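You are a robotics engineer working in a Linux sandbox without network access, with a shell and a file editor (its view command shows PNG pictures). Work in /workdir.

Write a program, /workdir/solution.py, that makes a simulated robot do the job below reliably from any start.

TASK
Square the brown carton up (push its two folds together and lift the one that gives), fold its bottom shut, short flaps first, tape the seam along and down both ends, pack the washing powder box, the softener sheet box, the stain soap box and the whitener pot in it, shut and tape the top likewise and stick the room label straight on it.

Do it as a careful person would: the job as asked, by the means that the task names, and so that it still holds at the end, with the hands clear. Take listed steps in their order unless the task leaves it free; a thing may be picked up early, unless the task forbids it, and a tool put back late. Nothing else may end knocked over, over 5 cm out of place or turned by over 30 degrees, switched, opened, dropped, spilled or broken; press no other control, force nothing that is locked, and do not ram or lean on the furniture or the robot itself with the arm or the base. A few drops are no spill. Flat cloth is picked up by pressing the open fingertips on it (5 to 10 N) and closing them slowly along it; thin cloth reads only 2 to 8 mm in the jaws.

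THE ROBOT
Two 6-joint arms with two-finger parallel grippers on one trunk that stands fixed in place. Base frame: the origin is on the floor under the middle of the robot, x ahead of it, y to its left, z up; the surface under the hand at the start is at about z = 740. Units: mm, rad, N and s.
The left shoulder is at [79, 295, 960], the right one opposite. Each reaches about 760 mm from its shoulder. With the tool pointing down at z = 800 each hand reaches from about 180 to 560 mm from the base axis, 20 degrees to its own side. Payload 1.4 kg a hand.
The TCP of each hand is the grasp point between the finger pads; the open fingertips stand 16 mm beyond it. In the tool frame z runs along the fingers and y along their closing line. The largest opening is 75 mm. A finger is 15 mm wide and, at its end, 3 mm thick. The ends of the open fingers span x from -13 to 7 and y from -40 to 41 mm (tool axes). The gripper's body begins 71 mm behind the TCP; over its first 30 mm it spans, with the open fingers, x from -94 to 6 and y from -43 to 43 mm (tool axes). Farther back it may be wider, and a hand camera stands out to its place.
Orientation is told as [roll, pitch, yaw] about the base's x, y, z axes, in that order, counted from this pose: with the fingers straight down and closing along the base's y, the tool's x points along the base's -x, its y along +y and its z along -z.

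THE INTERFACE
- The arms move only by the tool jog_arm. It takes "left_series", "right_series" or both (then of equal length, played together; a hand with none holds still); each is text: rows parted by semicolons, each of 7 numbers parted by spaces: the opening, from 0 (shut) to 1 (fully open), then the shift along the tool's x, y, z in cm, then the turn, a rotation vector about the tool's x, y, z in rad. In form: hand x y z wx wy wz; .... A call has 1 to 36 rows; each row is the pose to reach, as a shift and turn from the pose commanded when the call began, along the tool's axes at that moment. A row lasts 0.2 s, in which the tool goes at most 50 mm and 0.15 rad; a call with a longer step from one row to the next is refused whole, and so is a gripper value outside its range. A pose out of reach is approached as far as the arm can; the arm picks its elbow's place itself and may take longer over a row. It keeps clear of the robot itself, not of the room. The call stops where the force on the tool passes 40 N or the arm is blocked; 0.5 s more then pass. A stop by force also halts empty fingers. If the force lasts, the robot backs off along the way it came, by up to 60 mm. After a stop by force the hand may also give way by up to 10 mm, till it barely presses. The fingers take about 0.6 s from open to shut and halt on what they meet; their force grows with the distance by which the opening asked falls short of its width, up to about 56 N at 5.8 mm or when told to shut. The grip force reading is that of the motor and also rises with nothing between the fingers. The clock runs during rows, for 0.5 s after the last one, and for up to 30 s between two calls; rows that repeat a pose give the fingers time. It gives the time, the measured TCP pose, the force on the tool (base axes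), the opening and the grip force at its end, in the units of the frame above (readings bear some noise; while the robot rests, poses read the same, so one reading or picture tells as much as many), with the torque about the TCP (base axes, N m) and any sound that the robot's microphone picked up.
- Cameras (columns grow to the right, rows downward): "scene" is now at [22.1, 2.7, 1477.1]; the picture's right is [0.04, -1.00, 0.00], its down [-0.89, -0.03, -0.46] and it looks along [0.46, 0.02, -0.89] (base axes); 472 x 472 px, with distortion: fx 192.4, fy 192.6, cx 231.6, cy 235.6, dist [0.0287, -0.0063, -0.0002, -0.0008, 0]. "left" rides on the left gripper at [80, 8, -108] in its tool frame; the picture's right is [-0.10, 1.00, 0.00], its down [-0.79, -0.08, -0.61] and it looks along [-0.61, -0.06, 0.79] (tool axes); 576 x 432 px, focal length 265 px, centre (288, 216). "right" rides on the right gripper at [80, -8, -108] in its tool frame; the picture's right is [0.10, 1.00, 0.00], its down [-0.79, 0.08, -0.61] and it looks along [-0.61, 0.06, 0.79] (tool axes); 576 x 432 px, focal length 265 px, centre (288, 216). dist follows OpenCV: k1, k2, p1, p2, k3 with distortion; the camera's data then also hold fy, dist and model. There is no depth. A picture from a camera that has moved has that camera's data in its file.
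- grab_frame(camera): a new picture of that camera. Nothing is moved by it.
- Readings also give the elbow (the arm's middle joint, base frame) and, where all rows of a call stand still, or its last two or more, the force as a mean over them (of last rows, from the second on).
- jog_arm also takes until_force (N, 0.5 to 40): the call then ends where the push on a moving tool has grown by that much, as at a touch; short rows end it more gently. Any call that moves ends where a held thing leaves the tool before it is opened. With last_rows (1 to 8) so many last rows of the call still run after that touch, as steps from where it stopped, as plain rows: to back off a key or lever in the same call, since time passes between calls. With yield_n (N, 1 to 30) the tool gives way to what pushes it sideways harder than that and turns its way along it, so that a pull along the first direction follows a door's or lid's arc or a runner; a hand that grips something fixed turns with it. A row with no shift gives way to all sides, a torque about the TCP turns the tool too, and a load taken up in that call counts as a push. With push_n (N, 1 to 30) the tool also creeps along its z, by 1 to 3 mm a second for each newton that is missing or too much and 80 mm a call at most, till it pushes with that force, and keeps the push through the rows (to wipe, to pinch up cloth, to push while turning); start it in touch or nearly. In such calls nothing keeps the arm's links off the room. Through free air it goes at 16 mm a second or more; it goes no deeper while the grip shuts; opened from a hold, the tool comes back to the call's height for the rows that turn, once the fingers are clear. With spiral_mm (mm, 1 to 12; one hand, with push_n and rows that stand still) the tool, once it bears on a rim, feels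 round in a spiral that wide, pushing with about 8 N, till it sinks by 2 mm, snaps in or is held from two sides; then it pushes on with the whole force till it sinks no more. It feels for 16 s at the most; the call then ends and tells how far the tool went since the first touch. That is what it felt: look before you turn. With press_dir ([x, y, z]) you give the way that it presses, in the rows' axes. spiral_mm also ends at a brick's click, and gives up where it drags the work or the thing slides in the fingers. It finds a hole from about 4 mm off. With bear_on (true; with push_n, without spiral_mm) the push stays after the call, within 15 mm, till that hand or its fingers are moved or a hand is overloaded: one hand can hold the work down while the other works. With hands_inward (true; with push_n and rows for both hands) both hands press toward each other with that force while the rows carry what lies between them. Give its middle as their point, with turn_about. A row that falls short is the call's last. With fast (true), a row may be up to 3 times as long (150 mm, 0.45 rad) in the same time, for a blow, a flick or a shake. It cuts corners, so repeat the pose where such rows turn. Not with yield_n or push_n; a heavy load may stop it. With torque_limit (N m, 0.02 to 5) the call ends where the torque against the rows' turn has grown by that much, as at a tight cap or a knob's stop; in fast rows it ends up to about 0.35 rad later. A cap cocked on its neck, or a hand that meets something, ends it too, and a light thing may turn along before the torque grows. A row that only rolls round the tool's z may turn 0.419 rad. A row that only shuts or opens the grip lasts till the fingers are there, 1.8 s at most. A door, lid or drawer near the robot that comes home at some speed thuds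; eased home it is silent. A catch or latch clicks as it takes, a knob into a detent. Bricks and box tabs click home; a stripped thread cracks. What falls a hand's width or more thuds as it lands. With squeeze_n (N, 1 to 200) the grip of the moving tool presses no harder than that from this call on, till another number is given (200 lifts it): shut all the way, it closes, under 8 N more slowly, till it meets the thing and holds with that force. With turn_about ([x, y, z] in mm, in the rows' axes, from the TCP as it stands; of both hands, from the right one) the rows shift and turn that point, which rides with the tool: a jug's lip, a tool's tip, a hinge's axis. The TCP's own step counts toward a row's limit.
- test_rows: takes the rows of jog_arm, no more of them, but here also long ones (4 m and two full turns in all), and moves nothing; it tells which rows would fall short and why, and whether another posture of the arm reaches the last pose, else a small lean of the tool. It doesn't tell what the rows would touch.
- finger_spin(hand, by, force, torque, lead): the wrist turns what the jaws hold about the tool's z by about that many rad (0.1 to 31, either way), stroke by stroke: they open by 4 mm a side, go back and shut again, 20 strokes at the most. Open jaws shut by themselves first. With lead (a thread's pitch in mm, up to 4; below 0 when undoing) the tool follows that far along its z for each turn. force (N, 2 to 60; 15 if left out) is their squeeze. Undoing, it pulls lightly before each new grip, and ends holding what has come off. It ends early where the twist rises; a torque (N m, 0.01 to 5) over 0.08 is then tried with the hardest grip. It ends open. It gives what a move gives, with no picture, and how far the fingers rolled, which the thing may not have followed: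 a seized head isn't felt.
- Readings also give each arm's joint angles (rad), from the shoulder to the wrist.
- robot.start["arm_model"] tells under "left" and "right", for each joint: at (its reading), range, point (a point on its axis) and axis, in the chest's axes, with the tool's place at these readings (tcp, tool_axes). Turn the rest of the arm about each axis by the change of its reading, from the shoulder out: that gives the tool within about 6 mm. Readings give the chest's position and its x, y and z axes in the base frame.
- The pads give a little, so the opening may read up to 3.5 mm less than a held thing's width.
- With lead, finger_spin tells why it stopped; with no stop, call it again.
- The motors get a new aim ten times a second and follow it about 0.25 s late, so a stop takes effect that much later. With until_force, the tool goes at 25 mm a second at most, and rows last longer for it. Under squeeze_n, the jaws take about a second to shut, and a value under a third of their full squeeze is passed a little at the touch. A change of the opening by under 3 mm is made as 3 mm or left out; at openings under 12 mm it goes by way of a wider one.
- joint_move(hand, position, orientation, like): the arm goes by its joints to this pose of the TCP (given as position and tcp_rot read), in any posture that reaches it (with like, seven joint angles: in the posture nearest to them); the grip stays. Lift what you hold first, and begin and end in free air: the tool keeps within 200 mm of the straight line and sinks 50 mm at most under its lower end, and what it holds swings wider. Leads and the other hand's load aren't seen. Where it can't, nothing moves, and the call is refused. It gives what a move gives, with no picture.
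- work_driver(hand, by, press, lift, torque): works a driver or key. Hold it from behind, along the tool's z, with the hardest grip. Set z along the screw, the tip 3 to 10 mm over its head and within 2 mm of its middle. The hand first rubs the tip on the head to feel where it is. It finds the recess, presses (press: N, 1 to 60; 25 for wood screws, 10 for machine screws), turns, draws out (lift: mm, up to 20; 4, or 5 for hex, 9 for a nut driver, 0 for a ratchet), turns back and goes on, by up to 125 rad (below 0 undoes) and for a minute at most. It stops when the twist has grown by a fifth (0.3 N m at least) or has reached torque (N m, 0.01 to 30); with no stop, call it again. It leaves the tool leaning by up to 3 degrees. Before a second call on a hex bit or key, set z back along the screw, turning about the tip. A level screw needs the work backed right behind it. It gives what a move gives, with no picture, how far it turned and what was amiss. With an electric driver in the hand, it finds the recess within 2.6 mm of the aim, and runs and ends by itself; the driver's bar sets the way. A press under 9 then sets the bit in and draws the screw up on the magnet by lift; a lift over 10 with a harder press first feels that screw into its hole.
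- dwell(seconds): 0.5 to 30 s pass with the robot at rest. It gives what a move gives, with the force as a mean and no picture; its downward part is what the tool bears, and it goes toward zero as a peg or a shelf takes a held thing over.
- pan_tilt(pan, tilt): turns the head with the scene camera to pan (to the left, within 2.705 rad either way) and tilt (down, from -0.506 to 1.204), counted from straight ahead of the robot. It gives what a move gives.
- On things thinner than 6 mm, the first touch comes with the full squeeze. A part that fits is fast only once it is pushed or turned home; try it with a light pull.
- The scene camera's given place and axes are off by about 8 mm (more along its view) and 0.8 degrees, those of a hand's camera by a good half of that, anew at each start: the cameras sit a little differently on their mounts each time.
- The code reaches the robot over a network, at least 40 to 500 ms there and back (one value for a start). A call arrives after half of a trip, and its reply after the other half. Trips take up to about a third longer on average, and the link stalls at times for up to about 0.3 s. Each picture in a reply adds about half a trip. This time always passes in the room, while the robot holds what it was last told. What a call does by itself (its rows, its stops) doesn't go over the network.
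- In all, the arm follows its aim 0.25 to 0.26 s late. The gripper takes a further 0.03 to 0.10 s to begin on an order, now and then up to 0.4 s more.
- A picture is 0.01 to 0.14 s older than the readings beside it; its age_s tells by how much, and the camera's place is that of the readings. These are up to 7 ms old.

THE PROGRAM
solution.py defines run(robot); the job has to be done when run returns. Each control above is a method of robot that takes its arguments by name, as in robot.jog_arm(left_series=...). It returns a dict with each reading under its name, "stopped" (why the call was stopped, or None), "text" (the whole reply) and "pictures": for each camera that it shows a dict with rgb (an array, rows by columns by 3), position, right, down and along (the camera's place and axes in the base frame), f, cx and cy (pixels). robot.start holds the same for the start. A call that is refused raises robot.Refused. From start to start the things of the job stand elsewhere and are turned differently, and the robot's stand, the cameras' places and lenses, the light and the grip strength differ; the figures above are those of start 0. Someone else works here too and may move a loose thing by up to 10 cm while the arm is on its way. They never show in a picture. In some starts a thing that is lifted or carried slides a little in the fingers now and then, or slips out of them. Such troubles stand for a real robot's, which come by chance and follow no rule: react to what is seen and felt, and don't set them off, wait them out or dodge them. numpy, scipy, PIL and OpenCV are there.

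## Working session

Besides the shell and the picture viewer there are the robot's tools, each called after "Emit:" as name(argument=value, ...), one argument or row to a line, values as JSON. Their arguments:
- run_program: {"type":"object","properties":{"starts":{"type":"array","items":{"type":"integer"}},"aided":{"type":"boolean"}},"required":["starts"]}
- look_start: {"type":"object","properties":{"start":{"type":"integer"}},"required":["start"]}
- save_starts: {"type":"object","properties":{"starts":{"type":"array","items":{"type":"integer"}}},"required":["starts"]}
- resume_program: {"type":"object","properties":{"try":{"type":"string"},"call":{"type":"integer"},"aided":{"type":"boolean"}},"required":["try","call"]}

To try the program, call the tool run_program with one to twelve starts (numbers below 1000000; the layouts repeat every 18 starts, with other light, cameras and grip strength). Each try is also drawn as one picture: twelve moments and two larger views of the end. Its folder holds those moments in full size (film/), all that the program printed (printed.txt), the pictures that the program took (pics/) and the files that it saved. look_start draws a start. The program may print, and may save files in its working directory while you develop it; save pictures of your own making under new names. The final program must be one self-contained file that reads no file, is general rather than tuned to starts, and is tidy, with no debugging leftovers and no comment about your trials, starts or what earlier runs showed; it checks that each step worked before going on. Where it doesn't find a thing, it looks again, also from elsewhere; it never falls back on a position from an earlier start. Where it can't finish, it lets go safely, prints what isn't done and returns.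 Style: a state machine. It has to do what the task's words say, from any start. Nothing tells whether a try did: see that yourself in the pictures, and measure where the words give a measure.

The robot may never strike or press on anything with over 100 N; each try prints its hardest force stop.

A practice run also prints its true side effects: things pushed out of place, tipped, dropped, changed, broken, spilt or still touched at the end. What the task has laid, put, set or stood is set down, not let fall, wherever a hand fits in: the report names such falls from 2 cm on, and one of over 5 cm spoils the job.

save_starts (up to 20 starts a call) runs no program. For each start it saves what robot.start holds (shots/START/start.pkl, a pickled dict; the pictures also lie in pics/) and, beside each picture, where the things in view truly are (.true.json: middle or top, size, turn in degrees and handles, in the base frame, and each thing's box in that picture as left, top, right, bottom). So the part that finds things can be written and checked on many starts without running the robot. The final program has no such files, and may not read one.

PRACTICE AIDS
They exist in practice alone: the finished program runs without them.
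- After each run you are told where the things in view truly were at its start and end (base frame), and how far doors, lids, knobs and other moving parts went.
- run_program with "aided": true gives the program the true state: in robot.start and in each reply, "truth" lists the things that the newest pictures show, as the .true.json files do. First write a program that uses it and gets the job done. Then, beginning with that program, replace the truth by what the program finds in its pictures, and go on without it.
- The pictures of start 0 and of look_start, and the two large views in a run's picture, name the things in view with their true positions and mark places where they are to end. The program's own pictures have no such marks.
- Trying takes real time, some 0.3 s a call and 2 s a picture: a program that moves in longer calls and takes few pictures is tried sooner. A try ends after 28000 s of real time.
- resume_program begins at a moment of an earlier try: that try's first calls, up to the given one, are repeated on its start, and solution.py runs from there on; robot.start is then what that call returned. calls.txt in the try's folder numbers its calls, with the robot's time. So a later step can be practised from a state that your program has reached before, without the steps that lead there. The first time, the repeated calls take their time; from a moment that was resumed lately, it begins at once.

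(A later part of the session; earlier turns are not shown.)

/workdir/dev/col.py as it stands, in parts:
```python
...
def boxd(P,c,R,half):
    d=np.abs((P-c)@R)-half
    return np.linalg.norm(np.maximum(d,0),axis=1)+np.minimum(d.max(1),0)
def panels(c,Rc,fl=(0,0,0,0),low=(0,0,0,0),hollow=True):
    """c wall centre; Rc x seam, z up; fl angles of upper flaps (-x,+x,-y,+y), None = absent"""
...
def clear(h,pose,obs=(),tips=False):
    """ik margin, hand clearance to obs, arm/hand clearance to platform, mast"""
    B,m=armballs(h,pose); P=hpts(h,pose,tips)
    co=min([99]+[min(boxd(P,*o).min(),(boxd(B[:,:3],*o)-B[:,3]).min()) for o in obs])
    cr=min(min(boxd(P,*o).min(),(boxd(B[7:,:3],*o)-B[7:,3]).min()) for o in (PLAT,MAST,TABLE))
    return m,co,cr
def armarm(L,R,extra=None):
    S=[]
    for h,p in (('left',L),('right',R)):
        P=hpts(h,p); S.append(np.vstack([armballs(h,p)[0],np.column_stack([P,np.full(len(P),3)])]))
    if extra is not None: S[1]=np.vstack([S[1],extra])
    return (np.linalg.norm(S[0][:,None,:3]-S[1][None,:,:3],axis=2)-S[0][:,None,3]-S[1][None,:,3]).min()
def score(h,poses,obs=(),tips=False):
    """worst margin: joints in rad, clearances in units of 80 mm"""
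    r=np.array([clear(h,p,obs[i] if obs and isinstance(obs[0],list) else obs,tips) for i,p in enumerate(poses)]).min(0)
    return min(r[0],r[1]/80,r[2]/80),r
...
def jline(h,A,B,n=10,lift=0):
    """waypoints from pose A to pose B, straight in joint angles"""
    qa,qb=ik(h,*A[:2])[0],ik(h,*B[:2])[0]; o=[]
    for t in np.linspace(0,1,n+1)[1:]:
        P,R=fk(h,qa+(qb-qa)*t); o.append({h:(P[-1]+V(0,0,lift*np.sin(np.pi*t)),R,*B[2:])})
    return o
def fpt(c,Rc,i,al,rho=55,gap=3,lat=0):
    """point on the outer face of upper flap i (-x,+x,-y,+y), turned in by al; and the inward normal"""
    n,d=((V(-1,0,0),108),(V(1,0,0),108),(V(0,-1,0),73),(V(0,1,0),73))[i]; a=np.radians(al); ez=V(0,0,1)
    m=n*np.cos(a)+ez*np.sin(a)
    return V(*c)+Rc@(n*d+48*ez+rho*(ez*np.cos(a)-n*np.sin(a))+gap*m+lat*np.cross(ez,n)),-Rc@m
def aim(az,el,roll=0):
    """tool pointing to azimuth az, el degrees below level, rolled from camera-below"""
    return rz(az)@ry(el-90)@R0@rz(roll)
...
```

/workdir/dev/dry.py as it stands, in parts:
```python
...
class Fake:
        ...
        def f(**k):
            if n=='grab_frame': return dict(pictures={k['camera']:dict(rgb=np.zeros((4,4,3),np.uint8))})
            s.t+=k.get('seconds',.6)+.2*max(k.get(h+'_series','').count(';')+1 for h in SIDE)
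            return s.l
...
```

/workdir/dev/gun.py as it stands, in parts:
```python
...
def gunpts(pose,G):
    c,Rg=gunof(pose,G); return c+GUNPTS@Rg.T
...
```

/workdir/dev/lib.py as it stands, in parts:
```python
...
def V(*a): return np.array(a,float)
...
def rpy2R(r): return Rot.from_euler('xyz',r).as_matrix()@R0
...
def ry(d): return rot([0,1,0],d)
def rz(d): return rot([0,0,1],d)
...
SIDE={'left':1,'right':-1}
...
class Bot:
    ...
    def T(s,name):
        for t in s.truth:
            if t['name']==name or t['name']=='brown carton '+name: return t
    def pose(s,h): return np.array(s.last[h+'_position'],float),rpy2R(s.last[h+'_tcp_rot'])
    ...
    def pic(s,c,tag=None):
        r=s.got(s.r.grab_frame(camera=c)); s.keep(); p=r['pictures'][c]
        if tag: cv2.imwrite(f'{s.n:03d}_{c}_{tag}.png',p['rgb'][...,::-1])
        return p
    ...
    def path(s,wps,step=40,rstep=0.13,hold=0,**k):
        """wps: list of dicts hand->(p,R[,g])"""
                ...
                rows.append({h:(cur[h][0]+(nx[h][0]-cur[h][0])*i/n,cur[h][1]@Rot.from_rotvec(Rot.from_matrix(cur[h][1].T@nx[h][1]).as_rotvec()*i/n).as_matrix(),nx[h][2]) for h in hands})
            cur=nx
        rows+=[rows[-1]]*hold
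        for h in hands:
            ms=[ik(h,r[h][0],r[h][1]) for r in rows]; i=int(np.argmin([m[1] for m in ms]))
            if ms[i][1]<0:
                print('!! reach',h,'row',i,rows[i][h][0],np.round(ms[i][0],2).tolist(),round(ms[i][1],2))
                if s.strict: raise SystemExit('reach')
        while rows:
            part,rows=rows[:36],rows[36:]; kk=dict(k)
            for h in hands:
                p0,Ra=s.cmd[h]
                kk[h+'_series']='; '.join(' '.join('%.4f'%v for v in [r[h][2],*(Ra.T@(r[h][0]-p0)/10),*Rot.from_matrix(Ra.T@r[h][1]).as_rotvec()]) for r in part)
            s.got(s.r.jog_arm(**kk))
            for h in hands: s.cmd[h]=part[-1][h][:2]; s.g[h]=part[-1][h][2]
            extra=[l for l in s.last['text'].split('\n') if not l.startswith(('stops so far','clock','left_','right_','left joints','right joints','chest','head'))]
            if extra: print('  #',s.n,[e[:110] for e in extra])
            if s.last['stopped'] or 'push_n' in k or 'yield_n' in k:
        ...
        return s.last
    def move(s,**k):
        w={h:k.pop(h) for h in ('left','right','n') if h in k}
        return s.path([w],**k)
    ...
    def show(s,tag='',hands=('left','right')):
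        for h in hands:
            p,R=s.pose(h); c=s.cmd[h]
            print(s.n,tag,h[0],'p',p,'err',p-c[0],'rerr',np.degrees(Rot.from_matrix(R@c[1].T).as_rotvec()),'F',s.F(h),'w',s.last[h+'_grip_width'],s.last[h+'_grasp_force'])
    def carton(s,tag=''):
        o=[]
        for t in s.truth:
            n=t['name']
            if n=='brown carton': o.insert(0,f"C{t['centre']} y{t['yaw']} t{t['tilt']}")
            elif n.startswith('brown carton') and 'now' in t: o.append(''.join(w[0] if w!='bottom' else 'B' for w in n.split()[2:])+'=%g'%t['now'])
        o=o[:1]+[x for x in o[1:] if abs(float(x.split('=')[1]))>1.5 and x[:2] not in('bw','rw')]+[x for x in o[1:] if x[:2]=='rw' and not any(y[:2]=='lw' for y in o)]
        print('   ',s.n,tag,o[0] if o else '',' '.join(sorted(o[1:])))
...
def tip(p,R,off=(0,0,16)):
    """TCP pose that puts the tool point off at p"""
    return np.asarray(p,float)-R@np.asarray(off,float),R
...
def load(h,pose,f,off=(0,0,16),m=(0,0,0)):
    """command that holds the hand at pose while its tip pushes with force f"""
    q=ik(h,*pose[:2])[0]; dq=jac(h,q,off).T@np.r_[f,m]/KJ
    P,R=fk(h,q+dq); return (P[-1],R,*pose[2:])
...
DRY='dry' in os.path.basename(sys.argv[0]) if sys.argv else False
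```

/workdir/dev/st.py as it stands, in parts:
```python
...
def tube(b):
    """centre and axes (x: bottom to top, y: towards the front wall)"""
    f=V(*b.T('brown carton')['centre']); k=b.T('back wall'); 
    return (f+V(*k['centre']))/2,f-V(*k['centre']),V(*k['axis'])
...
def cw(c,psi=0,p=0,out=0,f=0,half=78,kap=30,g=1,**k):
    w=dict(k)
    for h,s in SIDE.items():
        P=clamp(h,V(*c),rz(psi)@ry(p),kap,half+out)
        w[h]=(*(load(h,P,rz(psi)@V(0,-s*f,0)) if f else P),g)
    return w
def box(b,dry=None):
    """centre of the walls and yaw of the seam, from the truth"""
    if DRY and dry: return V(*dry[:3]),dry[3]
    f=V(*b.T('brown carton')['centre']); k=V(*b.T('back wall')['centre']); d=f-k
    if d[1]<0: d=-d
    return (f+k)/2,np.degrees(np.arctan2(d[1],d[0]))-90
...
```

```bash
cd /workdir && python - <<'E'
import re
s=open('dev/lib.py').read()
s=s.replace("""        while rows:
            part""","""        if DRY: s.check(rows,hands)
        while rows:
            part""")
s=s.replace("    def move(s,**k):","""    obs=(); gun=None
    def check(s,rows,hands):
        import col,gun,inspect
        ln=[f.lineno for f in inspect.stack() if f.filename.endswith('solution.py')][:1]; o=[]
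        for h in hands:
            r=np.array([col.clear(h,w[h],s.obs,True) for w in rows]); i=r[:,1].argmin()
            if r[:,0].min()<.08 or r[i,1]<12 or r[:,2].min()<12: o.append('%s ik %.2f obs %d@%d/%d room %d'%(h[0],r[:,0].min(),r[i,1],i,len(rows),r[:,2].min()))
        cur={h:(*s.cmd[h],s.g[h]) for h in SIDE}; aa=[]; gg=[]
        for w in rows[::2]+rows[-1:]:
            w={**cur,**w}; ex=None
            if s.gun is not None:
                P=gun.gunpts(w['right'],s.gun); ex=np.column_stack([P,np.full(len(P),3)]); gg.append(min(col.boxd(P,*x).min() for x in [*s.obs,col.PLAT,col.TABLE]))
            aa.append(col.armarm(w['left'],w['right'],ex))
        if min(aa)<15: o.append('arms %d'%min(aa))
        if gg and min(gg)<12: o.append('gun %d'%min(gg))
        if o: print('  line',ln,'; '.join(o))
    def move(s,**k):""")
open('dev/lib.py','w').write(s)
E
cat > solution.py <<'E'
import sys; sys.path.insert(0,'/workdir/dev')
from col import *
def run(robot):
    b=Bot(robot,res=(39,26)); Z=V(0,0,1); yB=42; x=406
    c=V(x,yB-90,853); Rc=ry(-90); R=aim(15,50,-45); b.obs=panels(c,Rc)
    pl,RL=b.pose('left'); b.path([dict(left=load('left',(pl,RL),(0,0,-15),(0,38,16)),n=3)],hold=1); b.carton(); b.show(hands=['left'])
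    def F(al,f=0,gap=3):
        p,n=fpt(c,Rc,1,al,54,gap,35); P=tip(p,aim(15,50-al/8,-45))
        return dict(right=load('right',P,f*n),n=1)
    b.path([dict(right=tip(V(300,-190,1020),R)),F(0,0,50)|dict(n=3),F(0,0,10)|dict(n=3)],hold=1); b.show(hands=['right'])
    for a0,a1 in ((0,60),(60,90),(90,115)):
        b.path([F(a,min(5,a/7)) for a in range(a0+5,a1+1,5)],hold=2); b.carton(); print(box(b))
    b.show(); b.pic('right')
    b.path([F(a,0,8) for a in (100,85,70,55,40)]+[F(20,0,40)|dict(n=3),dict(right=tip(V(290,-220,1020),R))],hold=1); b.carton()
    p,RL=b.pose('left'); b.path([dict(left=(p+V(0,0,8),RL),n=4),dict(left=(p+V(0,25,40),RL),n=4),dict(left=(p+V(0,160,40),RL))],hold=1); b.carton()
    c,psi=box(b,(410,-35,852,0)); print(c,psi); b.obs=panels(c,rz(psi)@Rc,(0,50,0,0))
    p0=-55; W=cw(c+60*Z,psi,p0,100,g=.8)
    b.path(jline('left',b.cmd['left'],W['left']))
    b.path(jline('right',b.cmd['right'],W['right']),hold=1); b.carton()
    b.path([cw(c,psi,p0,40,g=.8),cw(c,psi,p0,15,g=.8)]); b.carton()
    b.path([cw(c,psi,p0,0,g=.8,n=3)],hold=2); b.show(); b.carton()
    b.path([cw(c,psi,p0,0,6,g=.8,n=4)],hold=2); b.show(); b.carton(); b.pic('scene'); b.obs=()
    hi=V(390,-20,920)
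    b.path([cw(hi,0,p0,0,6,g=.8,n=6)],hold=1); b.carton()
    for a in (0,45):
        b.path([cw(hi,0,p0+t,0,6,g=.8) for t in range(a+5,a+46,5)],hold=1); b.carton()
    b.path([cw((410,-20,858),0,p0+90,0,6,g=.8,n=8)],hold=2); b.show(); b.carton(); b.obs=panels(V(410,-20,863),np.eye(3),(0,50,0,0))
    b.path([cw((410,-20,860),0,p0+90,0,0,g=.8,n=3),cw((410,-20,865),0,p0+90,40,0,g=.8,n=3)])
    b.path([cw((400,-20,900),0,0,100,0,g=.8)],hold=1); b.carton(); b.pic('scene')
E
python dev/dry.py | grep -v '^(arr'
```

```text
  line [6] l ik 1.01 obs -1@1/4 room 119
  line [10] r ik 0.59 obs 1@20/22 room 130
  line [12] r ik 0.88 obs -1@0/14 room 71; arms 6
  line [12] r ik 0.91 obs -1@5/8 room 72; arms -1
  line [12] r ik 0.91 obs -1@1/7 room 90; arms -3
  line [14] r ik 0.63 obs -1@4/16 room 67; arms -3
  line [15] l ik 0.68 obs -1@1/13 room 120
[410. -35. 852.] 0
  line [21] l ik 0.28 obs -1@2/5 room 55; r ik 0.46 obs -1@2/5 room 55
  line [22] l ik 0.28 obs -1@2/6 room 55; r ik 0.46 obs -1@3/6 room 55
  line [28] l ik 0.18 obs -1@2/6 room 64; r ik 0.20 obs -1@2/6 room 64
dry ok, 48 s
```

```bash
cd /workdir && python - <<'E'
import sys; sys.path.insert(0,'/workdir/dev')
from col import *
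l=pickle.load(open('runs/039_start0/state.pkl','rb'))[26][2]
L=(V(*l['left_position']),rpy2R(l['left_tcp_rot']),1); print(L[0]+L[1]@V(80,8,-108),L[1])
c=V(406,-48,853); Rc=ry(-90); o=[]
for az,el,ro,de in itertools.product(range(0,61,15),range(30,71,10),range(-90,91,30),(0,10,20)):
    als=(0,30,60,90)
    ps=[(*tip(fpt(c,Rc,1,a,54,3,35)[0],aim(az,el-de*a/90,ro)),.02) for a in als]
    s,r=score('right',ps,[panels(c,Rc,(0,a,0,0)) for a in als]); aa=min(armarm(L,p) for p in ps)
    o.append((min(s,aa/250),az,el,ro,de,np.round(r,2).tolist(),round(aa)))
o.sort(reverse=True)
for x in o[:10]: print(x[1:])
print([x[1:] for x in o if x[1:5] in((15,50,-30,10),(15,50,-60,10))])
E
```

```text
[ 301.4   76.9 1016.4] [[-0.9  0.3  0.4]
 [-0.   0.8 -0.7]
 [-0.5 -0.6 -0.6]]
(30, 40, -30, 20, [0.45, 11.06, 49.02], 41)
(30, 50, -60, 20, [0.59, 10.33, 89.44], 33)
(45, 50, -90, 20, [0.42, 8.8, 58.49], 53)
(0, 30, 60, 20, [0.1, 10.4, 12.25], 56)
(30, 40, -60, 20, [0.44, 8.25, 71.4], 42)
(30, 40, -60, 10, [0.59, 8.25, 83.41], 33)
(0, 30, 60, 10, [0.1, 8.19, 21.63], 56)
(45, 50, -30, 20, [0.54, 8.01, 93.29], 33)
(45, 40, -30, 10, [0.54, 8.01, 85.91], 33)
(30, 40, 0, 20, [0.43, 7.65, 19.57], 55)
[(15, 50, -30, 10, [0.85, 1.39, 54.41], 2), (15, 50, -60, 10, [0.86, -1.92, 96.89], 2)]
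```

```bash
cd /workdir && sed -i 's/aim(15,50-al\/8,-45)/aim(30,45-min(al,100)*.22,-45)/; s/R=aim(15,50,-45)/R=aim(30,45,-45)/' solution.py && python dev/dry.py | grep -v '^(arr' | head -8
```

```text
  line [6] l ik 1.01 obs -1@1/4 room 119
  line [10] r ik 0.58 obs 0@20/22 room 130
  line [12] r ik 0.60 obs -1@8/14 room 73; arms 13
  line [12] r ik 0.54 obs -1@2/8 room 77; arms -1
  line [12] r ik 0.53 obs -1@3/7 room 97; arms -2
  line [14] r ik 0.50 obs -1@6/16 room 73; arms -3
  line [15] l ik 0.68 obs -1@1/13 room 120
[410. -35. 852.] 0
```

Emit:
resume_program(
  try="039_start0",
  call=26,
  aided=true,
)

```text
start 0: the program ran to its end; ended at 95 s after 21 calls; force stops 0; side effects: none; picture: runs/041_start0/film.png
truly, at the start (base frame, mm): brown carton middle [308.0, -19.0, 742.0], turned -90.0 degrees; washing powder box middle [401.0, 391.0, 760.0], turned 145.0 degrees; brown carton inside top [266.0, -19.0, 818.0], turned -90.0 degrees; softener sheet box middle [352.0, 321.0, 757.0], turned 145.0 degrees; stain soap box middle [335.0, 222.0, 757.0], turned 145.0 degrees; whitener pot middle [264.0, 271.0, 764.0], turned 145.0 degrees; room label middle [550.0, -365.0, 815.0], turned -108.0 degrees; brown carton left bottom flap middle [226.0, 17.0, 748.0], turned to 0.0 degrees (shut 90.0, open 0.0); brown carton left wall middle [308.0, 16.0, 748.0], turned to 2.0 degrees (shut 90.0, open 0.0); brown carton front bottom flap middle [222.0, -18.0, 742.0], turned to 0.0 degrees (shut 90.0, open 0.0); brown carton left top flap middle [391.0, 16.0, 748.0], turned to 0.0 degrees (shut 90.0, open 0.0); brown carton front top flap middle [395.0, -19.0, 742.0], turned to 0.0 degrees (shut 90.0, open 0.0); brown carton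 back bottom flap middle [221.0, -168.0, 751.0], turned to 0.0 degrees (shut 90.0, open 0.0); brown carton back wall middle [307.0, -169.0, 751.0], turned to 178.0 degrees (shut 90.0, open 0.0); goods tray middle [350.0, 319.0, 746.0], turned 145.0 degrees; brown carton back top flap middle [394.0, -169.0, 751.0], turned to 0.0 degrees (shut 90.0, open 0.0)
truly, at the end (base frame, mm): brown carton middle [331.0, 39.0, 851.0], turned -81.0 degrees; washing powder box middle [401.0, 391.0, 760.0], turned 145.0 degrees; softener sheet box middle [352.0, 321.0, 757.0], turned 145.0 degrees; stain soap box middle [335.0, 222.0, 757.0], turned 145.0 degrees; whitener pot middle [264.0, 271.0, 764.0], turned 145.0 degrees; room label middle [550.0, -365.0, 815.0], turned -108.0 degrees; brown carton back wall middle [356.0, -112.0, 852.0], turned to 101.3 degrees (shut 90.0, open 0.0); brown carton front top flap middle [416.0, 53.0, 851.0], turned to 0.0 degrees (shut 90.0, open 0.0); brown carton back top flap middle [441.0, -98.0, 852.0], turned to 1.1 degrees (shut 90.0, open 0.0); brown carton back bottom flap middle [271.0, -127.0, 852.0], turned to -1.3 degrees (shut 90.0, open 0.0); brown carton left top flap middle [421.0, -2.0, 961.0], turned to 0.1 degrees (shut 90.0, open 0.0); brown carton left wall middle [340.0, -15.0, 961.0], turned to 78.7 degrees (shut 90.0, open 0.0); brown carton front bottom flap middle [245.0, 29.0, 850.0], turned to -6.0 degrees (shut 90.0, open 0.0); brown carton left bottom flap middle [267.0, -28.0, 938.0], turned to 38.1 degrees (shut 90.0, open 0.0); goods tray middle [350.0, 319.0, 746.0], turned 145.0 degrees; brown carton right wall middle [347.0, -58.0, 742.0], turned to 78.7 degrees (shut 90.0, open 0.0)
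truly, parts that move: brown carton left bottom flap turns from 90 (shut) to 0 (open) degrees: 0 at the start, 0 to 70.9 on the way, 38.1 at the end; brown carton left wall turns from 90 (shut) to 0 (open) degrees: 2 at the start, 2 to 116.1 on the way, 78.7 at the end; brown carton front bottom flap turns from 90 (shut) to 0 (open) degrees: 0 at the start, -10.2 to 0 on the way, -6 at the end; brown carton left top flap turns from 90 (shut) to 0 (open) degrees: 0 at the start, 0 to 0.1 on the way, 0.1 at the end; brown carton front top flap turns from 90 (shut) to 0 (open) degrees: 0 at the start, 0 to 0.1 on the way, 0 at the end; brown carton back bottom flap turns from 90 (shut) to 0 (open) degrees: 0 at the start, -5.4 to 0 on the way, -1.3 at the end; brown carton back wall turns from 90 (shut) to 0 (open) degrees: 178 at the start, 63.9 to 178 on the way, 101.3 at the end; brown carton back top flap turns from 90 (shut) to 0 (open) degrees: 0 at the start, 0 to 1.1 on the way, 1.1 at the end
    27  C[406.0, 29.0, 853.0] y89.0 t96 lw=96.4
27  l p [409.3   1.8 991.4] err [ 43.9 -35.7  79.7] rerr [-11.9 -15.4  -1.4] F [-0.1 -1.2 15. ] w 74.2 0.1
28  r p [295.1 -19.3 988. ] err [ 0.9 -0.6  5.7] rerr [0.2 0.2 1. ] F [ 1.2 -0.6  3.3] w 2.3 0.0
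    29  C[407.0, 29.0, 853.0] y92.0 t96 bBf=-3.5 lBf=45.7 lw=96.5
(array([405.5, -48. , 853. ]), np.float64(-1.116010391407272))
    30  C[415.0, 29.0, 856.0] y141.0 t94 bBf=-2.1 lBf=62.5 lw=93.6
(array([424. , -47.5, 856. ]), np.float64(6.709836807756943))
    31  C[418.0, 30.0, 857.0] y154.0 t93 bBf=-1.8 fBf=-2.1 lBf=70.9 lw=93
(array([427., -46., 857.]), np.float64(6.753574035530988))
31  l p [427.    8.2 992. ] err [ 61.6 -29.3  80.3] rerr [-10.5 -19.1   0.6] F [ 0.1  1.4 12.7] w 74.6 0.1
31  r p [359.  -20.  920.1] err [-22.3   0.5 -23.7] rerr [-2.8  4.7  2.6] F [-11.5  -2.3   3. ] w 2.0 0.1
    33  C[410.0, 27.0, 854.0] y107.0 t94 bBf=-5.4 lBf=70.2 lw=94.2
    34  C[406.0, 50.0, 852.0] y-83.0 t82 fBf=-3.4 lBf=39.1 lw=82.1
[415.  -26.5 852.5] 6.709836807756943
    36  C[406.0, 50.0, 852.0] y-83.0 t82 fBf=-3.4 lBf=39.1 lw=82.1
    37  C[406.0, 50.0, 852.0] y-83.0 t82 fBf=-3.4 lBf=39.1 lw=82.1
38  l p [397.3  69.2 858.1] err [-0.5  5.2  1. ] rerr [0.3 0.2 0.3] F [-2.4  4.4  5.7] w 60.1 0.4
38  r p [ 421.9 -123.3  864.7] err [ 2.7 -4.8  7.6] rerr [ 0.4 -1.   0.4] F [ 1.8 -3.6  4.5] w 60.1 0.0
    38  C[411.0, 49.0, 852.0] y-85.0 t82 fBf=-3.1 lBf=39.1 lw=82.4
39  l p [399.8  67.4 860.1] err [ 8.6 13.9 -3.1] rerr [1.  1.1 3.3] F [-2.6  7.5  3.7] w 60.1 0.6
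39  r p [ 420.  -119.8  865.3] err [ 10.8 -12.2   5.9] rerr [-0.5 -1.4 -2. ] F [-0.6 -7.3  3.6] w 59.7 0.0
    39  C[414.0, 50.0, 854.0] y-85.0 t85 lBf=39 lw=85.2
    41  C[406.0, 53.0, 913.0] y-95.0 t82 fBf=-4.8 lBf=39.1 lw=80.4
    42  C[368.0, 42.0, 850.0] y-92.0 t77 fBf=-7.7 lBf=39.2 lw=77.1
    43  C[335.0, 34.0, 851.0] y-81.0 t77 fBf=-8.2 lBf=39 lw=76.5
44  l p [401.5  70.8 855.4] err [-10.3   9.7 -14.4] rerr [ 5.2  1.2 -1. ] F [-8.   4.8  0.4] w 60.1 0.0
44  r p [ 415.4 -109.4  878.2] err [ 2.9 -8.1  9.3] rerr [-0.3  0.8 -1.4] F [-5.4 -3.8  4. ] w 60.1 0.1
    44  C[330.0, 40.0, 849.0] y-80.0 t74 fBf=-10.2 lBf=38.9 lw=74
    46  C[331.0, 39.0, 851.0] y-81.0 t79 fBf=-6 lBf=38.1 lw=78.7
```

```bash
cd /workdir
cat >> dev/st.py <<'E'
def c3(c,psi=0,p=0,out=0,f=0,half=78,kap=30,**k):
    w=cw(c,psi,p,out,f,half,kap,1,**k); w['right']=(*w['right'][:2],.02); return w
E
cat > solution.py <<'E'
import sys; sys.path.insert(0,'/workdir/dev')
from col import *
def run(robot):
    b=Bot(robot,res=(41,36)); Z=V(0,0,1)
    c,psi=box(b,(410,-35,852,0)); p0=-55; f=14
    b.path([c3(c,psi,p0,40),c3(c,psi,p0,15)]); b.carton()
    b.path([c3(c,psi,p0,0,n=3)],hold=1); b.carton()
    b.path([c3(c,psi,p0,0,f,n=6)],hold=2); b.show(); b.carton(); print(box(b))
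    hi=V(390,-20,920)
    b.path([c3(hi,0,p0,0,f,n=6)],hold=1); b.carton(); print(box(b))
    for a in (0,30,60):
        b.path([c3(hi,0,p0+t,0,f) for t in range(a+5,a+31,5)],hold=1); b.carton(); print(box(b),b.T('back wall')['axis'])
    b.show(); b.pic('scene')
    b.path([c3((410,-20,858),0,p0+90,0,f,n=8)],hold=2); b.show(); b.carton()
    b.path([c3((410,-20,860),0,p0+90,0,0,n=5),c3((410,-20,865),0,p0+90,40,0,n=3)])
    b.path([c3((400,-20,900),0,0,100,0)],hold=1); b.carton(); print(box(b)); b.pic('scene')
E
python dev/dry.py | grep -v '^(arr' | head -8
```

```text
dry ok, 20 s
```

Emit:
resume_program(
  try="041_start0",
  call=36,
  aided=true,
)

```text
start 0: the program ran to its end; ended at 96 s after 12 calls; force stops 0; side effects: none; picture: runs/042_start0/film.png
truly, at the start (base frame, mm): brown carton middle [308.0, -19.0, 742.0], turned -90.0 degrees; washing powder box middle [401.0, 391.0, 760.0], turned 145.0 degrees; brown carton inside top [266.0, -19.0, 818.0], turned -90.0 degrees; softener sheet box middle [352.0, 321.0, 757.0], turned 145.0 degrees; stain soap box middle [335.0, 222.0, 757.0], turned 145.0 degrees; whitener pot middle [264.0, 271.0, 764.0], turned 145.0 degrees; room label middle [550.0, -365.0, 815.0], turned -108.0 degrees; brown carton left bottom flap middle [226.0, 17.0, 748.0], turned to 0.0 degrees (shut 90.0, open 0.0); brown carton left wall middle [308.0, 16.0, 748.0], turned to 2.0 degrees (shut 90.0, open 0.0); brown carton front bottom flap middle [222.0, -18.0, 742.0], turned to 0.0 degrees (shut 90.0, open 0.0); brown carton left top flap middle [391.0, 16.0, 748.0], turned to 0.0 degrees (shut 90.0, open 0.0); brown carton front top flap middle [395.0, -19.0, 742.0], turned to 0.0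 degrees (shut 90.0, open 0.0); brown carton back bottom flap middle [221.0, -168.0, 751.0], turned to 0.0 degrees (shut 90.0, open 0.0); brown carton back wall middle [307.0, -169.0, 751.0], turned to 178.0 degrees (shut 90.0, open 0.0); goods tray middle [350.0, 319.0, 746.0], turned 145.0 degrees; brown carton back top flap middle [394.0, -169.0, 751.0], turned to 0.0 degrees (shut 90.0, open 0.0)
truly, at the end (base frame, mm): brown carton middle [492.0, 9.0, 864.0], turned 158.0 degrees; washing powder box middle [401.0, 391.0, 760.0], turned 145.0 degrees; brown carton inside top [464.0, -62.0, 906.0], turned 158.0 degrees; softener sheet box middle [352.0, 321.0, 757.0], turned 145.0 degrees; stain soap box middle [335.0, 222.0, 757.0], turned 145.0 degrees; whitener pot middle [264.0, 271.0, 764.0], turned 145.0 degrees; room label middle [550.0, -365.0, 815.0], turned -108.0 degrees; brown carton back wall middle [359.0, -65.0, 864.0], turned to 130.1 degrees (shut 90.0, open 0.0); brown carton back bottom flap middle [359.0, -65.0, 950.0], turned to 0.3 degrees (shut 90.0, open 0.0); brown carton right wall middle [322.0, 14.0, 864.0], turned to 49.9 degrees (shut 90.0, open 0.0); brown carton right bottom flap middle [323.0, 13.0, 946.0], turned to 1.5 degrees (shut 90.0, open 0.0); brown carton front bottom flap middle [493.0, 12.0, 950.0], turned to -4.7 degrees (shut 90.0, open 0.0); brown carton back top flap middle [359.0, -65.0, 778.0], turned to 0.0 degrees (shut 90.0, open 0.0); brown carton left wall middle [529.0, -70.0, 864.0], turned to 49.9 degrees (shut 90.0, open 0.0); brown carton left bottom flap middle [525.0, -64.0, 946.0], turned to 10.0 degrees (shut 90.0, open 0.0); brown carton right top flap middle [323.0, 14.0, 782.0], turned to 1.2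 degrees (shut 90.0, open 0.0)
truly, parts that move: brown carton left bottom flap turns from 90 (shut) to 0 (open) degrees: 0 at the start, 0 to 70.9 on the way, 10 at the end; brown carton left wall turns from 90 (shut) to 0 (open) degrees: 2 at the start, 2 to 96.6 on the way, 49.9 at the end; brown carton front bottom flap turns from 90 (shut) to 0 (open) degrees: 0 at the start, -8.9 to 0 on the way, -4.7 at the end; brown carton left top flap turns from 90 (shut) to 0 (open) degrees: 0 at the start, 0 to 0 on the way, 0 at the end; brown carton front top flap turns from 90 (shut) to 0 (open) degrees: 0 at the start, 0 to 0.1 on the way, 0.1 at the end; brown carton back bottom flap turns from 90 (shut) to 0 (open) degrees: 0 at the start, -5.4 to 0.3 on the way, 0.3 at the end; brown carton back wall turns from 90 (shut) to 0 (open) degrees: 178 at the start, 83.4 to 178 on the way, 130.1 at the end; brown carton back top flap turns from 90 (shut) to 0 (open) degrees: 0 at the start, 0 to 0.2 on the way, 0 at the end
    37  C[406.0, 50.0, 852.0] y-83.0 t82 fBf=-3.4 lBf=39.1 lw=82.1
    38  C[410.0, 47.0, 852.0] y-85.0 t82 fBf=-3.3 lBf=39.1 lw=82.2
39  l p [403.5  67.7 860.2] err [ 21.9  27.5 -11.1] rerr [2.3 2.7 8.4] F [-1.4 14.4  3.3] w 74.9 0.1
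39  r p [ 416.3 -116.2  864.8] err [ 20.9 -22.3   2.2] rerr [-1.8 -1.9 -5.1] F [  0.3 -14.3   3.6] w 1.3 0.1
    39  C[419.0, 51.0, 854.0] y-85.0 t83 fBf=-3.3 lBf=39 lw=82.2
(array([420. , -25.5, 853.5]), np.float64(0.7489217828238282))
    40  C[464.0, -2.0, 881.0] y157.0 t89 fBf=-8.9 lBf=15 lw=46.8
(array([395.5, -34.5, 891. ]), np.float64(-64.61787940811828))
    41  C[475.0, 1.0, 868.0] y159.0 t92 fBf=-8.8 lBf=14.4 lw=45.1
(array([406. , -31.5, 866. ]), np.float64(-64.77888480630861)) [-0.01, -0.04, 1.0]
    42  C[478.0, 2.0, 865.0] y159.0 t90 fBf=-8.5 lBf=13.8 lw=44.1
(array([408. , -29. , 864.5]), np.float64(-66.11350007836526)) [0.0, -0.01, 1.0]
    43  C[479.0, 2.0, 864.0] y160.0 t90 fBf=-8.4 lBf=12.9 lw=41.1
(array([408., -27., 864.]), np.float64(-67.78240573048168)) [0.0, 0.0, 1.0]
43  l p [386.8  50.1 938.5] err [-1.   0.7  0.2] rerr [ 1.  -1.8 -0.2] F [-6.4 -0.7  1.2] w 74.9 0.1
43  r p [387.3 -89.9 934.4] err [-2.5 -0.1 -2.2] rerr [-1.2 -0.4  0.7] F [-7.7  1.9  2. ] w 1.3 0.0
45  l p [402.9  47.  882.7] err [-4.6  0.   5.9] rerr [-0.3  1.5  0.3] F [-7.8 -0.7  2.2] w 74.9 0.0
45  r p [405.9 -87.4 880.9] err [-3.3 -0.   6.1] rerr [ 0.5  1.5 -0.2] F [-6.6  1.2  3.6] w 1.3 0.0
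    45  C[490.0, 2.0, 864.0] y162.0 t90 fBf=-8.1 lw=37
    47  C[492.0, 9.0, 864.0] y158.0 t90 fBf=-4.7 lBf=10 lw=49.9
(array([425.5, -28. , 864. ]), np.float64(-60.90883191130246))
```

```bash
cd /workdir
cat > tmp/s.py <<'E'
import sys; sys.path.insert(0,'/workdir/dev')
from col import *
BOARD=(V(600,0,873),ry(15),V(4,200,135))
for psi in (0,-20):
  for h,i in (('left',0),('right',1)):
    o=[]
    azs=range(-90,16,15) if h=='left' else range(30,181,15)
    for az,e0,e1,ro in itertools.product(azs,(20,35,50),(50,60,70,80),range(-90,91,45)):
        s=9; rr=[]
        for zc in (863,795):
            c=V(400,-20,zc); Rc=rz(psi); als=(0,45,90,125)
            ps=[(*tip(fpt(c,Rc,i,a,50,3)[0],aim(az,e0+(e1-e0)*min(1,a/90),ro)),.02) for a in als]
            s1,r=score(h,ps,[panels(c,Rc,(a,a,0,0),(None,)*4)+[BOARD] for a in als]); s=min(s,s1); rr.append(r)
            if s<0: break
        o.append((round(s,2),az,e0,e1,ro,np.round(np.min(rr,0),2).tolist()))
    o.sort(reverse=True); print(psi,h)
    for x in o[:5]: print('  ',x)
E
time python tmp/s.py
```

```text
0 left
   (np.float64(0.1), 0, 50, 80, 90, [0.31, 8.0, 61.66])
   (np.float64(0.1), 0, 50, 80, 0, [0.32, 8.37, 31.89])
   (np.float64(0.1), 0, 50, 70, 90, [0.49, 8.0, 61.66])
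   (np.float64(0.1), 0, 50, 70, 0, [0.51, 8.37, 31.89])
   (np.float64(0.1), 0, 50, 60, 0, [0.61, 7.64, 16.82])
0 right
   (np.float64(0.05), 45, 50, 80, -90, [0.34, 4.37, 102.2])
   (np.float64(0.05), 30, 35, 80, -45, [0.17, 4.02, 101.97])
   (np.float64(0.04), 75, 50, 80, 90, [0.08, 3.6, 102.2])
   (np.float64(0.04), 45, 20, 80, -45, [0.22, 3.37, 101.97])
   (np.float64(0.04), 30, 50, 80, -45, [0.17, 3.17, 101.97])
-20 left
   (np.float64(0.13), -15, 35, 80, 45, [0.37, 10.14, 15.33])
   (np.float64(0.13), -45, 20, 70, 0, [0.21, 10.33, 11.9])
   (np.float64(0.1), -45, 35, 70, 0, [0.47, 7.77, 12.26])
   (np.float64(0.09), -15, 50, 80, 0, [0.39, 7.53, 31.89])
   (np.float64(0.09), -15, 50, 70, 0, [0.62, 7.53, 31.89])
-20 right
   (np.float64(0.07), 60, 50, 80, 90, [0.28, 5.74, 102.2])
   (np.float64(0.05), 90, 50, 80, -45, [0.14, 3.63, 101.97])
   (np.float64(0.04), 45, 50, 80, 45, [0.23, 3.04, 101.97])
   (np.float64(0.04), 30, 50, 80, -90, [0.39, 2.84, 102.2])
   (np.float64(0.04), 30, 50, 70, -90, [0.55, 2.84, 98.84])
real	0m15.591s
user	0m15.059s
sys	0m0.146s
```

```bash
cd /workdir && cat > tmp/s.py <<'E'
import sys; sys.path.insert(0,'/workdir/dev')
from col import *
BOARD=(V(600,0,873),ry(15),V(4,200,135))
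als=(0,45,90,125)
for psi in (0,-20):
  res={}
  for h,i in (('left',0),('right',1)):
    o=[]
    azs=range(-90,16,15) if h=='left' else range(30,181,15)
    for az,e0,e1,ro in itertools.product(azs,(35,50,60),(50,60,70,80),range(-90,91,45)):
        s=9; rr=[]; PS=[]
        for zc in (863,795):
            c=V(400,-20,zc); Rc=rz(psi)
            ps=[(*tip(fpt(c,Rc,i,a,50,16)[0],aim(az,e0+(e1-e0)*min(1,a/90),ro)),.02) for a in als]; PS+=ps
            s1,r=score(h,ps,[panels(c,Rc,(a,a,0,0),(None,)*4)+[BOARD] for a in als]); s=min(s,s1); rr.append(r)
            if s<0: break
        o.append((round(float(s),2),az,e0,e1,ro,np.round(np.min(rr,0),2).tolist(),PS))
    o.sort(key=lambda x:-x[0]); res[h]=o[:14]
  o=[(min(L[0],R[0],(aa:=min(armarm(a,b) for a,b in zip(L[-1],R[-1])))/150),L[1:6],R[1:6],round(aa)) for L in res['left'] for R in res['right']]
  o.sort(key=lambda x:-x[0]); print(psi)
  for x in o[:8]: print('  ',x)
E
time python tmp/s.py
```

```text
0
   (0.03, (0, 50, 60, 0, [0.59, 18.5, 24.31]), (75, 50, 60, 0, [0.43, 2.05, 108.18]), 26)
   (0.03, (0, 50, 60, 0, [0.59, 18.5, 24.31]), (75, 50, 70, 0, [0.34, 2.05, 111.34]), 24)
   (0.03, (0, 50, 70, 0, [0.46, 18.5, 31.89]), (75, 50, 60, 0, [0.43, 2.05, 108.18]), 7)
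   (0.03, (0, 50, 70, 0, [0.46, 18.5, 31.89]), (75, 50, 70, 0, [0.34, 2.05, 111.34]), 6)
   (0.03, (0, 50, 80, 0, [0.27, 18.5, 31.89]), (75, 50, 70, 0, [0.34, 2.05, 111.34]), 8)
   (0.03, (-45, 35, 60, 45, [0.54, 16.95, 44.27]), (60, 60, 70, -90, [0.03, 2.49, 109.49]), 5)
   (0.03, (-45, 35, 60, 45, [0.54, 16.95, 44.27]), (75, 50, 60, 0, [0.43, 2.05, 108.18]), 54)
   (0.03, (-45, 35, 60, 45, [0.54, 16.95, 44.27]), (75, 50, 70, 0, [0.34, 2.05, 111.34]), 56)
-20
   (0.08, (-30, 50, 60, 0, [0.77, 18.04, 31.89]), (90, 35, 70, 45, [0.16, 6.18, 109.04]), 48)
   (0.08, (-30, 50, 70, 0, [0.62, 18.04, 31.89]), (90, 35, 70, 45, [0.16, 6.18, 109.04]), 26)
   (0.08, (-15, 50, 60, 0, [0.8, 18.28, 31.53]), (90, 35, 70, 45, [0.16, 6.18, 109.04]), 43)
   (0.08, (-15, 50, 70, 0, [0.58, 18.28, 31.89]), (90, 35, 70, 45, [0.16, 6.18, 109.04]), 23)
   (0.08, (-60, 35, 60, 45, [0.37, 16.59, 63.44]), (90, 35, 70, 45, [0.16, 6.18, 109.04]), 74)
   (0.08, (0, 50, 70, 0, [0.5, 15.73, 31.89]), (90, 35, 70, 45, [0.16, 6.18, 109.04]), 13)
   (0.08, (-15, 50, 50, 0, [0.85, 15.06, 23.16]), (90, 35, 70, 45, [0.16, 6.18, 109.04]), 65)
   (0.08, (-60, 35, 70, 0, [0.44, 14.38, 35.1]), (90, 35, 70, 45, [0.16, 6.18, 109.04]), 18)
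real	0m23.036s
user	0m21.871s
sys	0m1.171s
```

```bash
cd /workdir && cat >> dev/col.py <<'E'
def shortw(c,psi,an,af,gap=3,fn=None,ff=None,rho=50,**k):
    w=dict(k); Rc=rz(psi)
    for h,i,a,f in (('left',0,an,fn),('right',1,af,ff)):
        if a is None: continue
        t=np.clip(a/90,0,1); R=aim(-35,50+10*t,0) if i==0 else aim(90,42+28*t,30)
        p,n=fpt(c,Rc,i,a,rho,gap); w[h]=(*load(h,tip(p,R),n*(min(4,a/7) if f is None else f)),.02)
    return w
def longw(c,psi,a,gap=3,f=None,rho=50,lat=(0,0),hands=('left','right'),**k):
    w=dict(k); Rc=rz(psi)
    for h,i,l in (('left',3,lat[0]),('right',2,lat[1])):
        if h not in hands: continue
        t=np.clip(a/90,0,1); R=aim(-SIDE[h]*80+psi/2,15+30*t,0)
        p,n=fpt(c,Rc,i,a,rho,gap,l); w[h]=(*load(h,tip(p,R),n*(min(5,a/6) if f is None else f)),.02)
    return w
E
cat > solution.py <<'E'
import sys; sys.path.insert(0,'/workdir/dev')
from col import *
def run(robot):
    b=Bot(robot,res=(26,51)); Z=V(0,0,1)
    c,psi=box(b,(311,-21,864,6)); b.obs=panels(c,rz(psi))
    b.path([{h:(b.cmd[h][0]+V(0,s*40,150),None) for h,s in SIDE.items()}])
    R=aim(0,48,0)
    b.path(jline('right',b.cmd['right'],(*tip(V(385,-21,1075),aim(10,35,0)),1),lift=40))
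    b.path([dict(right=tip(V(400,-21,960),R)),dict(right=tip(V(405,-21,890),R))]); b.carton()
    b.path([dict(right=tip(V(505,-30,890),aim(-10,48,0)),step=15)],hold=1); b.carton()
    c,psi=box(b,(400,-20,864,-10)); print(c,psi); b.obs=panels(c,rz(psi))
    b.path([dict(right=tip(V(485,-30,900),R)),dict(right=tip(V(470,-30,1070),aim(0,35,0)))]); 
    W=shortw(c+70*Z,psi,0,0,40); b.path(jline('right',b.cmd['right'],W['right'],lift=20)); b.path(jline('left',b.cmd['left'],W['left'],lift=20))
    b.path([shortw(c,psi,0,0,25)],hold=1); b.carton(); b.show(); b.obs=()
    for a0,a1 in ((-5,45),(45,90),(90,130)):
        b.path([shortw(c,psi,a,a) for a in range(a0+5,a1+1,5)],hold=2); b.carton(); print(box(b))
    b.show(); b.pic('scene'); b.pic('left')
    b.path([shortw(c,psi,a,a,10,0,0) for a in (120,105,90,75)]+[shortw(c+70*Z,psi,75,75,10,0,0)],hold=1); b.carton(); print(box(b))
E
python dev/dry.py | grep -v '^(arr' | head -20
```

```text
  line [9] r ik 0.85 obs 0@4/5 room 82
  line [10] r ik 0.97 obs -1@2/8 room 95
[400. -20. 864.] -10
  line [12] r ik 0.82 obs 0@0/7 room 150
!! reach right row 15 [ 499.9  -56.2 1029.8] [0.37, 0.97, 0.24, 1.54, 1.05, -0.42] -0.06reach
```

```bash
cd /workdir && python - <<'E'
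s=open('solution.py').read()
s=s.replace("dict(right=tip(V(485,-30,900),R)),dict(right=tip(V(470,-30,1070),aim(0,35,0)))]); ","dict(right=tip(V(440,-30,900),R)),dict(right=tip(V(420,-30,1060),aim(0,35,0))),dict(right=tip(V(420,-200,1040),aim(40,35,0)))])")
s=s.replace("W=shortw(c+70*Z,psi,0,0,40); b.path(jline('right',b.cmd['right'],W['right'],lift=20)); b.path(jline('left',b.cmd['left'],W['left'],lift=20))",
"W=shortw(c+rz(psi)@V(0,-130,0),psi,0,0,28); b.path(jline('right',b.cmd['right'],W['right'])); W=shortw(c+rz(psi)@V(0,130,30),psi,0,0,28); b.path(jline('left',b.cmd['left'],W['left']))")
s=s.replace("c+70*Z,psi,75","c+50*Z,psi,75")
open('solution.py','w').write(s)
E
python dev/dry.py | grep -v '^(arr' | head -20
```

```text
  line [9] r ik 0.85 obs 0@4/5 room 82
  line [10] r ik 0.97 obs -1@2/8 room 95
[400. -20. 864.] -10
  line [12] r ik 0.83 obs -1@2/12 room 118
  line [13] r ik 0.00 obs 51@9/10 room 207
  line [14] l ik 0.87 obs 9@3/5 room 100; r ik 0.00 obs 5@3/5 room 202
!! reach right row 6 [454.9 -41.  994.5] [0.49, 1.01, 0.24, 1.68, 1.19, -0.51] -0.14reach
```

```bash
cd /workdir && sed -i 's/tip(V(505,-30,890)/tip(V(485,-30,890)/; s/box(b,(400,-20,864,-10))/box(b,(382,-20,864,-10))/; s/tip(V(440,-30,900),R)),dict(right=tip(V(420,-30,1060)/tip(V(410,-30,900),R)),dict(right=tip(V(400,-30,1060)/; s/for a in (120,105,90,75)\]+\[shortw(c+50\*Z,psi,75,75,10,0,0)\]/for a in (120,105,90,75)]+[dict(left=tip(c+V(-70,20,150),aim(-35,45,0)),right=tip(c+V(50,-20,150),aim(80,40,20)))]/' solution.py && sed -i 's/aim(90,42+28\*t,30)/aim(90,38+28*t,30)/' dev/col.py && python dev/dry.py | grep -v '^(arr' | head -20
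```

```text
  line [9] r ik 0.85 obs 0@4/5 room 82
  line [10] r ik 0.98 obs -1@2/7 room 94
[382. -20. 864.] -10
  line [12] r ik 0.80 obs -1@1/12 room 91
  line [14] l ik 0.84 obs 9@3/5 room 100; r ik 0.21 obs 9@3/5 room 215
dry ok, 34 s
```

Emit:
resume_program(
  try="026_start0",
  call=51,
  aided=true,
)

```text
start 0: the program ran to its end; ended at 184 s after 14 calls; force stops 0; side effects: none; picture: runs/043_start0/film.png
truly, at the start (base frame, mm): brown carton middle [308.0, -19.0, 742.0], turned -90.0 degrees; washing powder box middle [401.0, 391.0, 760.0], turned 145.0 degrees; brown carton inside top [266.0, -19.0, 818.0], turned -90.0 degrees; softener sheet box middle [352.0, 321.0, 757.0], turned 145.0 degrees; stain soap box middle [335.0, 222.0, 757.0], turned 145.0 degrees; whitener pot middle [264.0, 271.0, 764.0], turned 145.0 degrees; room label middle [550.0, -365.0, 815.0], turned -108.0 degrees; brown carton left bottom flap middle [226.0, 17.0, 748.0], turned to 0.0 degrees (shut 90.0, open 0.0); brown carton left wall middle [308.0, 16.0, 748.0], turned to 2.0 degrees (shut 90.0, open 0.0); brown carton front bottom flap middle [222.0, -18.0, 742.0], turned to 0.0 degrees (shut 90.0, open 0.0); brown carton left top flap middle [391.0, 16.0, 748.0], turned to 0.0 degrees (shut 90.0, open 0.0); brown carton front top flap middle [395.0, -19.0, 742.0], turned to 0.0 degrees (shut 90.0, open 0.0); brown carton back bottom flap middle [221.0, -168.0, 751.0], turned to 0.0 degrees (shut 90.0, open 0.0); brown carton back wall middle [307.0, -169.0, 751.0], turned to 178.0 degrees (shut 90.0, open 0.0); goods tray middle [350.0, 319.0, 746.0], turned 145.0 degrees; brown carton back top flap middle [394.0, -169.0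, 751.0], turned to 0.0 degrees (shut 90.0, open 0.0)
truly, at the end (base frame, mm): brown carton middle [373.0, 48.0, 864.0], turned -129.0 degrees; brown carton inside top [433.0, 0.0, 906.0], turned -129.0 degrees; softener sheet box middle [352.0, 321.0, 757.0], turned 145.0 degrees; stain soap box middle [335.0, 222.0, 757.0], turned 145.0 degrees; whitener pot middle [264.0, 271.0, 764.0], turned 145.0 degrees; room label middle [550.0, -365.0, 815.0], turned -108.0 degrees; brown carton back bottom flap middle [402.0, -101.0, 950.0], turned to 0.7 degrees (shut 90.0, open 0.0); brown carton front bottom flap middle [374.0, 48.0, 950.0], turned to 0.6 degrees (shut 90.0, open 0.0); brown carton left bottom flap middle [459.0, 59.0, 946.0], turned to 0.9 degrees (shut 90.0, open 0.0); brown carton right bottom flap middle [317.0, -112.0, 946.0], turned to 0.9 degrees (shut 90.0, open 0.0); brown carton back wall middle [403.0, -102.0, 864.0], turned to 130.6 degrees (shut 90.0, open 0.0); brown carton left wall middle [460.0, 59.0, 864.0], turned to 49.4 degrees (shut 90.0, open 0.0); brown carton right wall middle [317.0, -112.0, 864.0], turned to 49.4 degrees (shut 90.0, open 0.0); brown carton back top flap middle [403.0, -101.0, 778.0], turned to 0.2 degrees (shut 90.0, open 0.0); brown carton front top flap middle [373.0, 48.0, 778.0], turned to 0.3 degrees (shut 90.0, open 0.0); brown carton right top flap middle [317.0, -112.0, 782.0], turned to 0.2 degrees (shut 90.0, open 0.0)
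truly, parts that move: brown carton left bottom flap turns from 90 (shut) to 0 (open) degrees: 0 at the start, -0.6 to 2.3 on the way, 0.9 at the end; brown carton left wall turns from 90 (shut) to 0 (open) degrees: 2 at the start, 2 to 120.9 on the way, 49.4 at the end; brown carton front bottom flap turns from 90 (shut) to 0 (open) degrees: 0 at the start, -0.5 to 0.7 on the way, 0.6 at the end; brown carton left top flap turns from 90 (shut) to 0 (open) degrees: 0 at the start, 0 to 1.7 on the way, 1.1 at the end; brown carton front top flap turns from 90 (shut) to 0 (open) degrees: 0 at the start, -3.8 to 1.4 on the way, 0.3 at the end; brown carton back bottom flap turns from 90 (shut) to 0 (open) degrees: 0 at the start, -0.4 to 0.7 on the way, 0.7 at the end; brown carton back wall turns from 90 (shut) to 0 (open) degrees: 178 at the start, 59.1 to 178 on the way, 130.6 at the end; brown carton back top flap turns from 90 (shut) to 0 (open) degrees: 0 at the start, -0.5 to 2.4 on the way, 0.2 at the end
    54  C[303.0, 55.0, 864.0] y-174.0 t90 lw=90.1
    55  C[378.0, 57.0, 864.0] y-176.0 t90 lw=82.2
[373. -20. 864.] -3.7152891054287664
    59  C[353.0, 34.0, 864.0] y-171.0 t90 lw=73.8
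59  l p [225.    2.2 965.9] err [-6.9  7.7 -8.4] rerr [ 1.7  1.5 -1.2] F [-1.4  6.  -3.3] w 1.7 0.0
59  r p [498.7 -42.2 979.4] err [-7.  -1.   7.5] rerr [0.5 0.3 1.1] F [-12.8  -2.2  -3.5] w 1.3 0.0
    60  C[398.0, 19.0, 864.0] y-159.0 t90 lBf=2.3 lw=32.6
(array([354.5, -43.5, 864. ]), np.float64(-34.83791680599924))
    61  C[404.0, 30.0, 864.0] y-142.0 t90 lBf=1.6 lw=20.9
(array([366. , -35.5, 864. ]), np.float64(-30.120278247996808))
    62  C[409.0, 29.0, 864.0] y-139.0 t90 lw=19.2
(array([372.5, -37. , 864. ]), np.float64(-28.94392340060157))
62  l p [293.3  -9.1 899.2] err [14.7 -9.7 19.1] rerr [-3.1 -3.2  0.2] F [ 1.7 -1.7  7.1] w 1.7 0.3
62  r p [451.1 -33.2 911.7] err [-3.5  2.4 23.2] rerr [ 1.4 -0.3  0.1] F [-0.1 -1.   7.6] w 1.3 0.0
    65  C[373.0, 48.0, 864.0] y-129.0 t90 lw=49.4
(array([388., -27., 864.]), np.float64(11.309932474020215))
```

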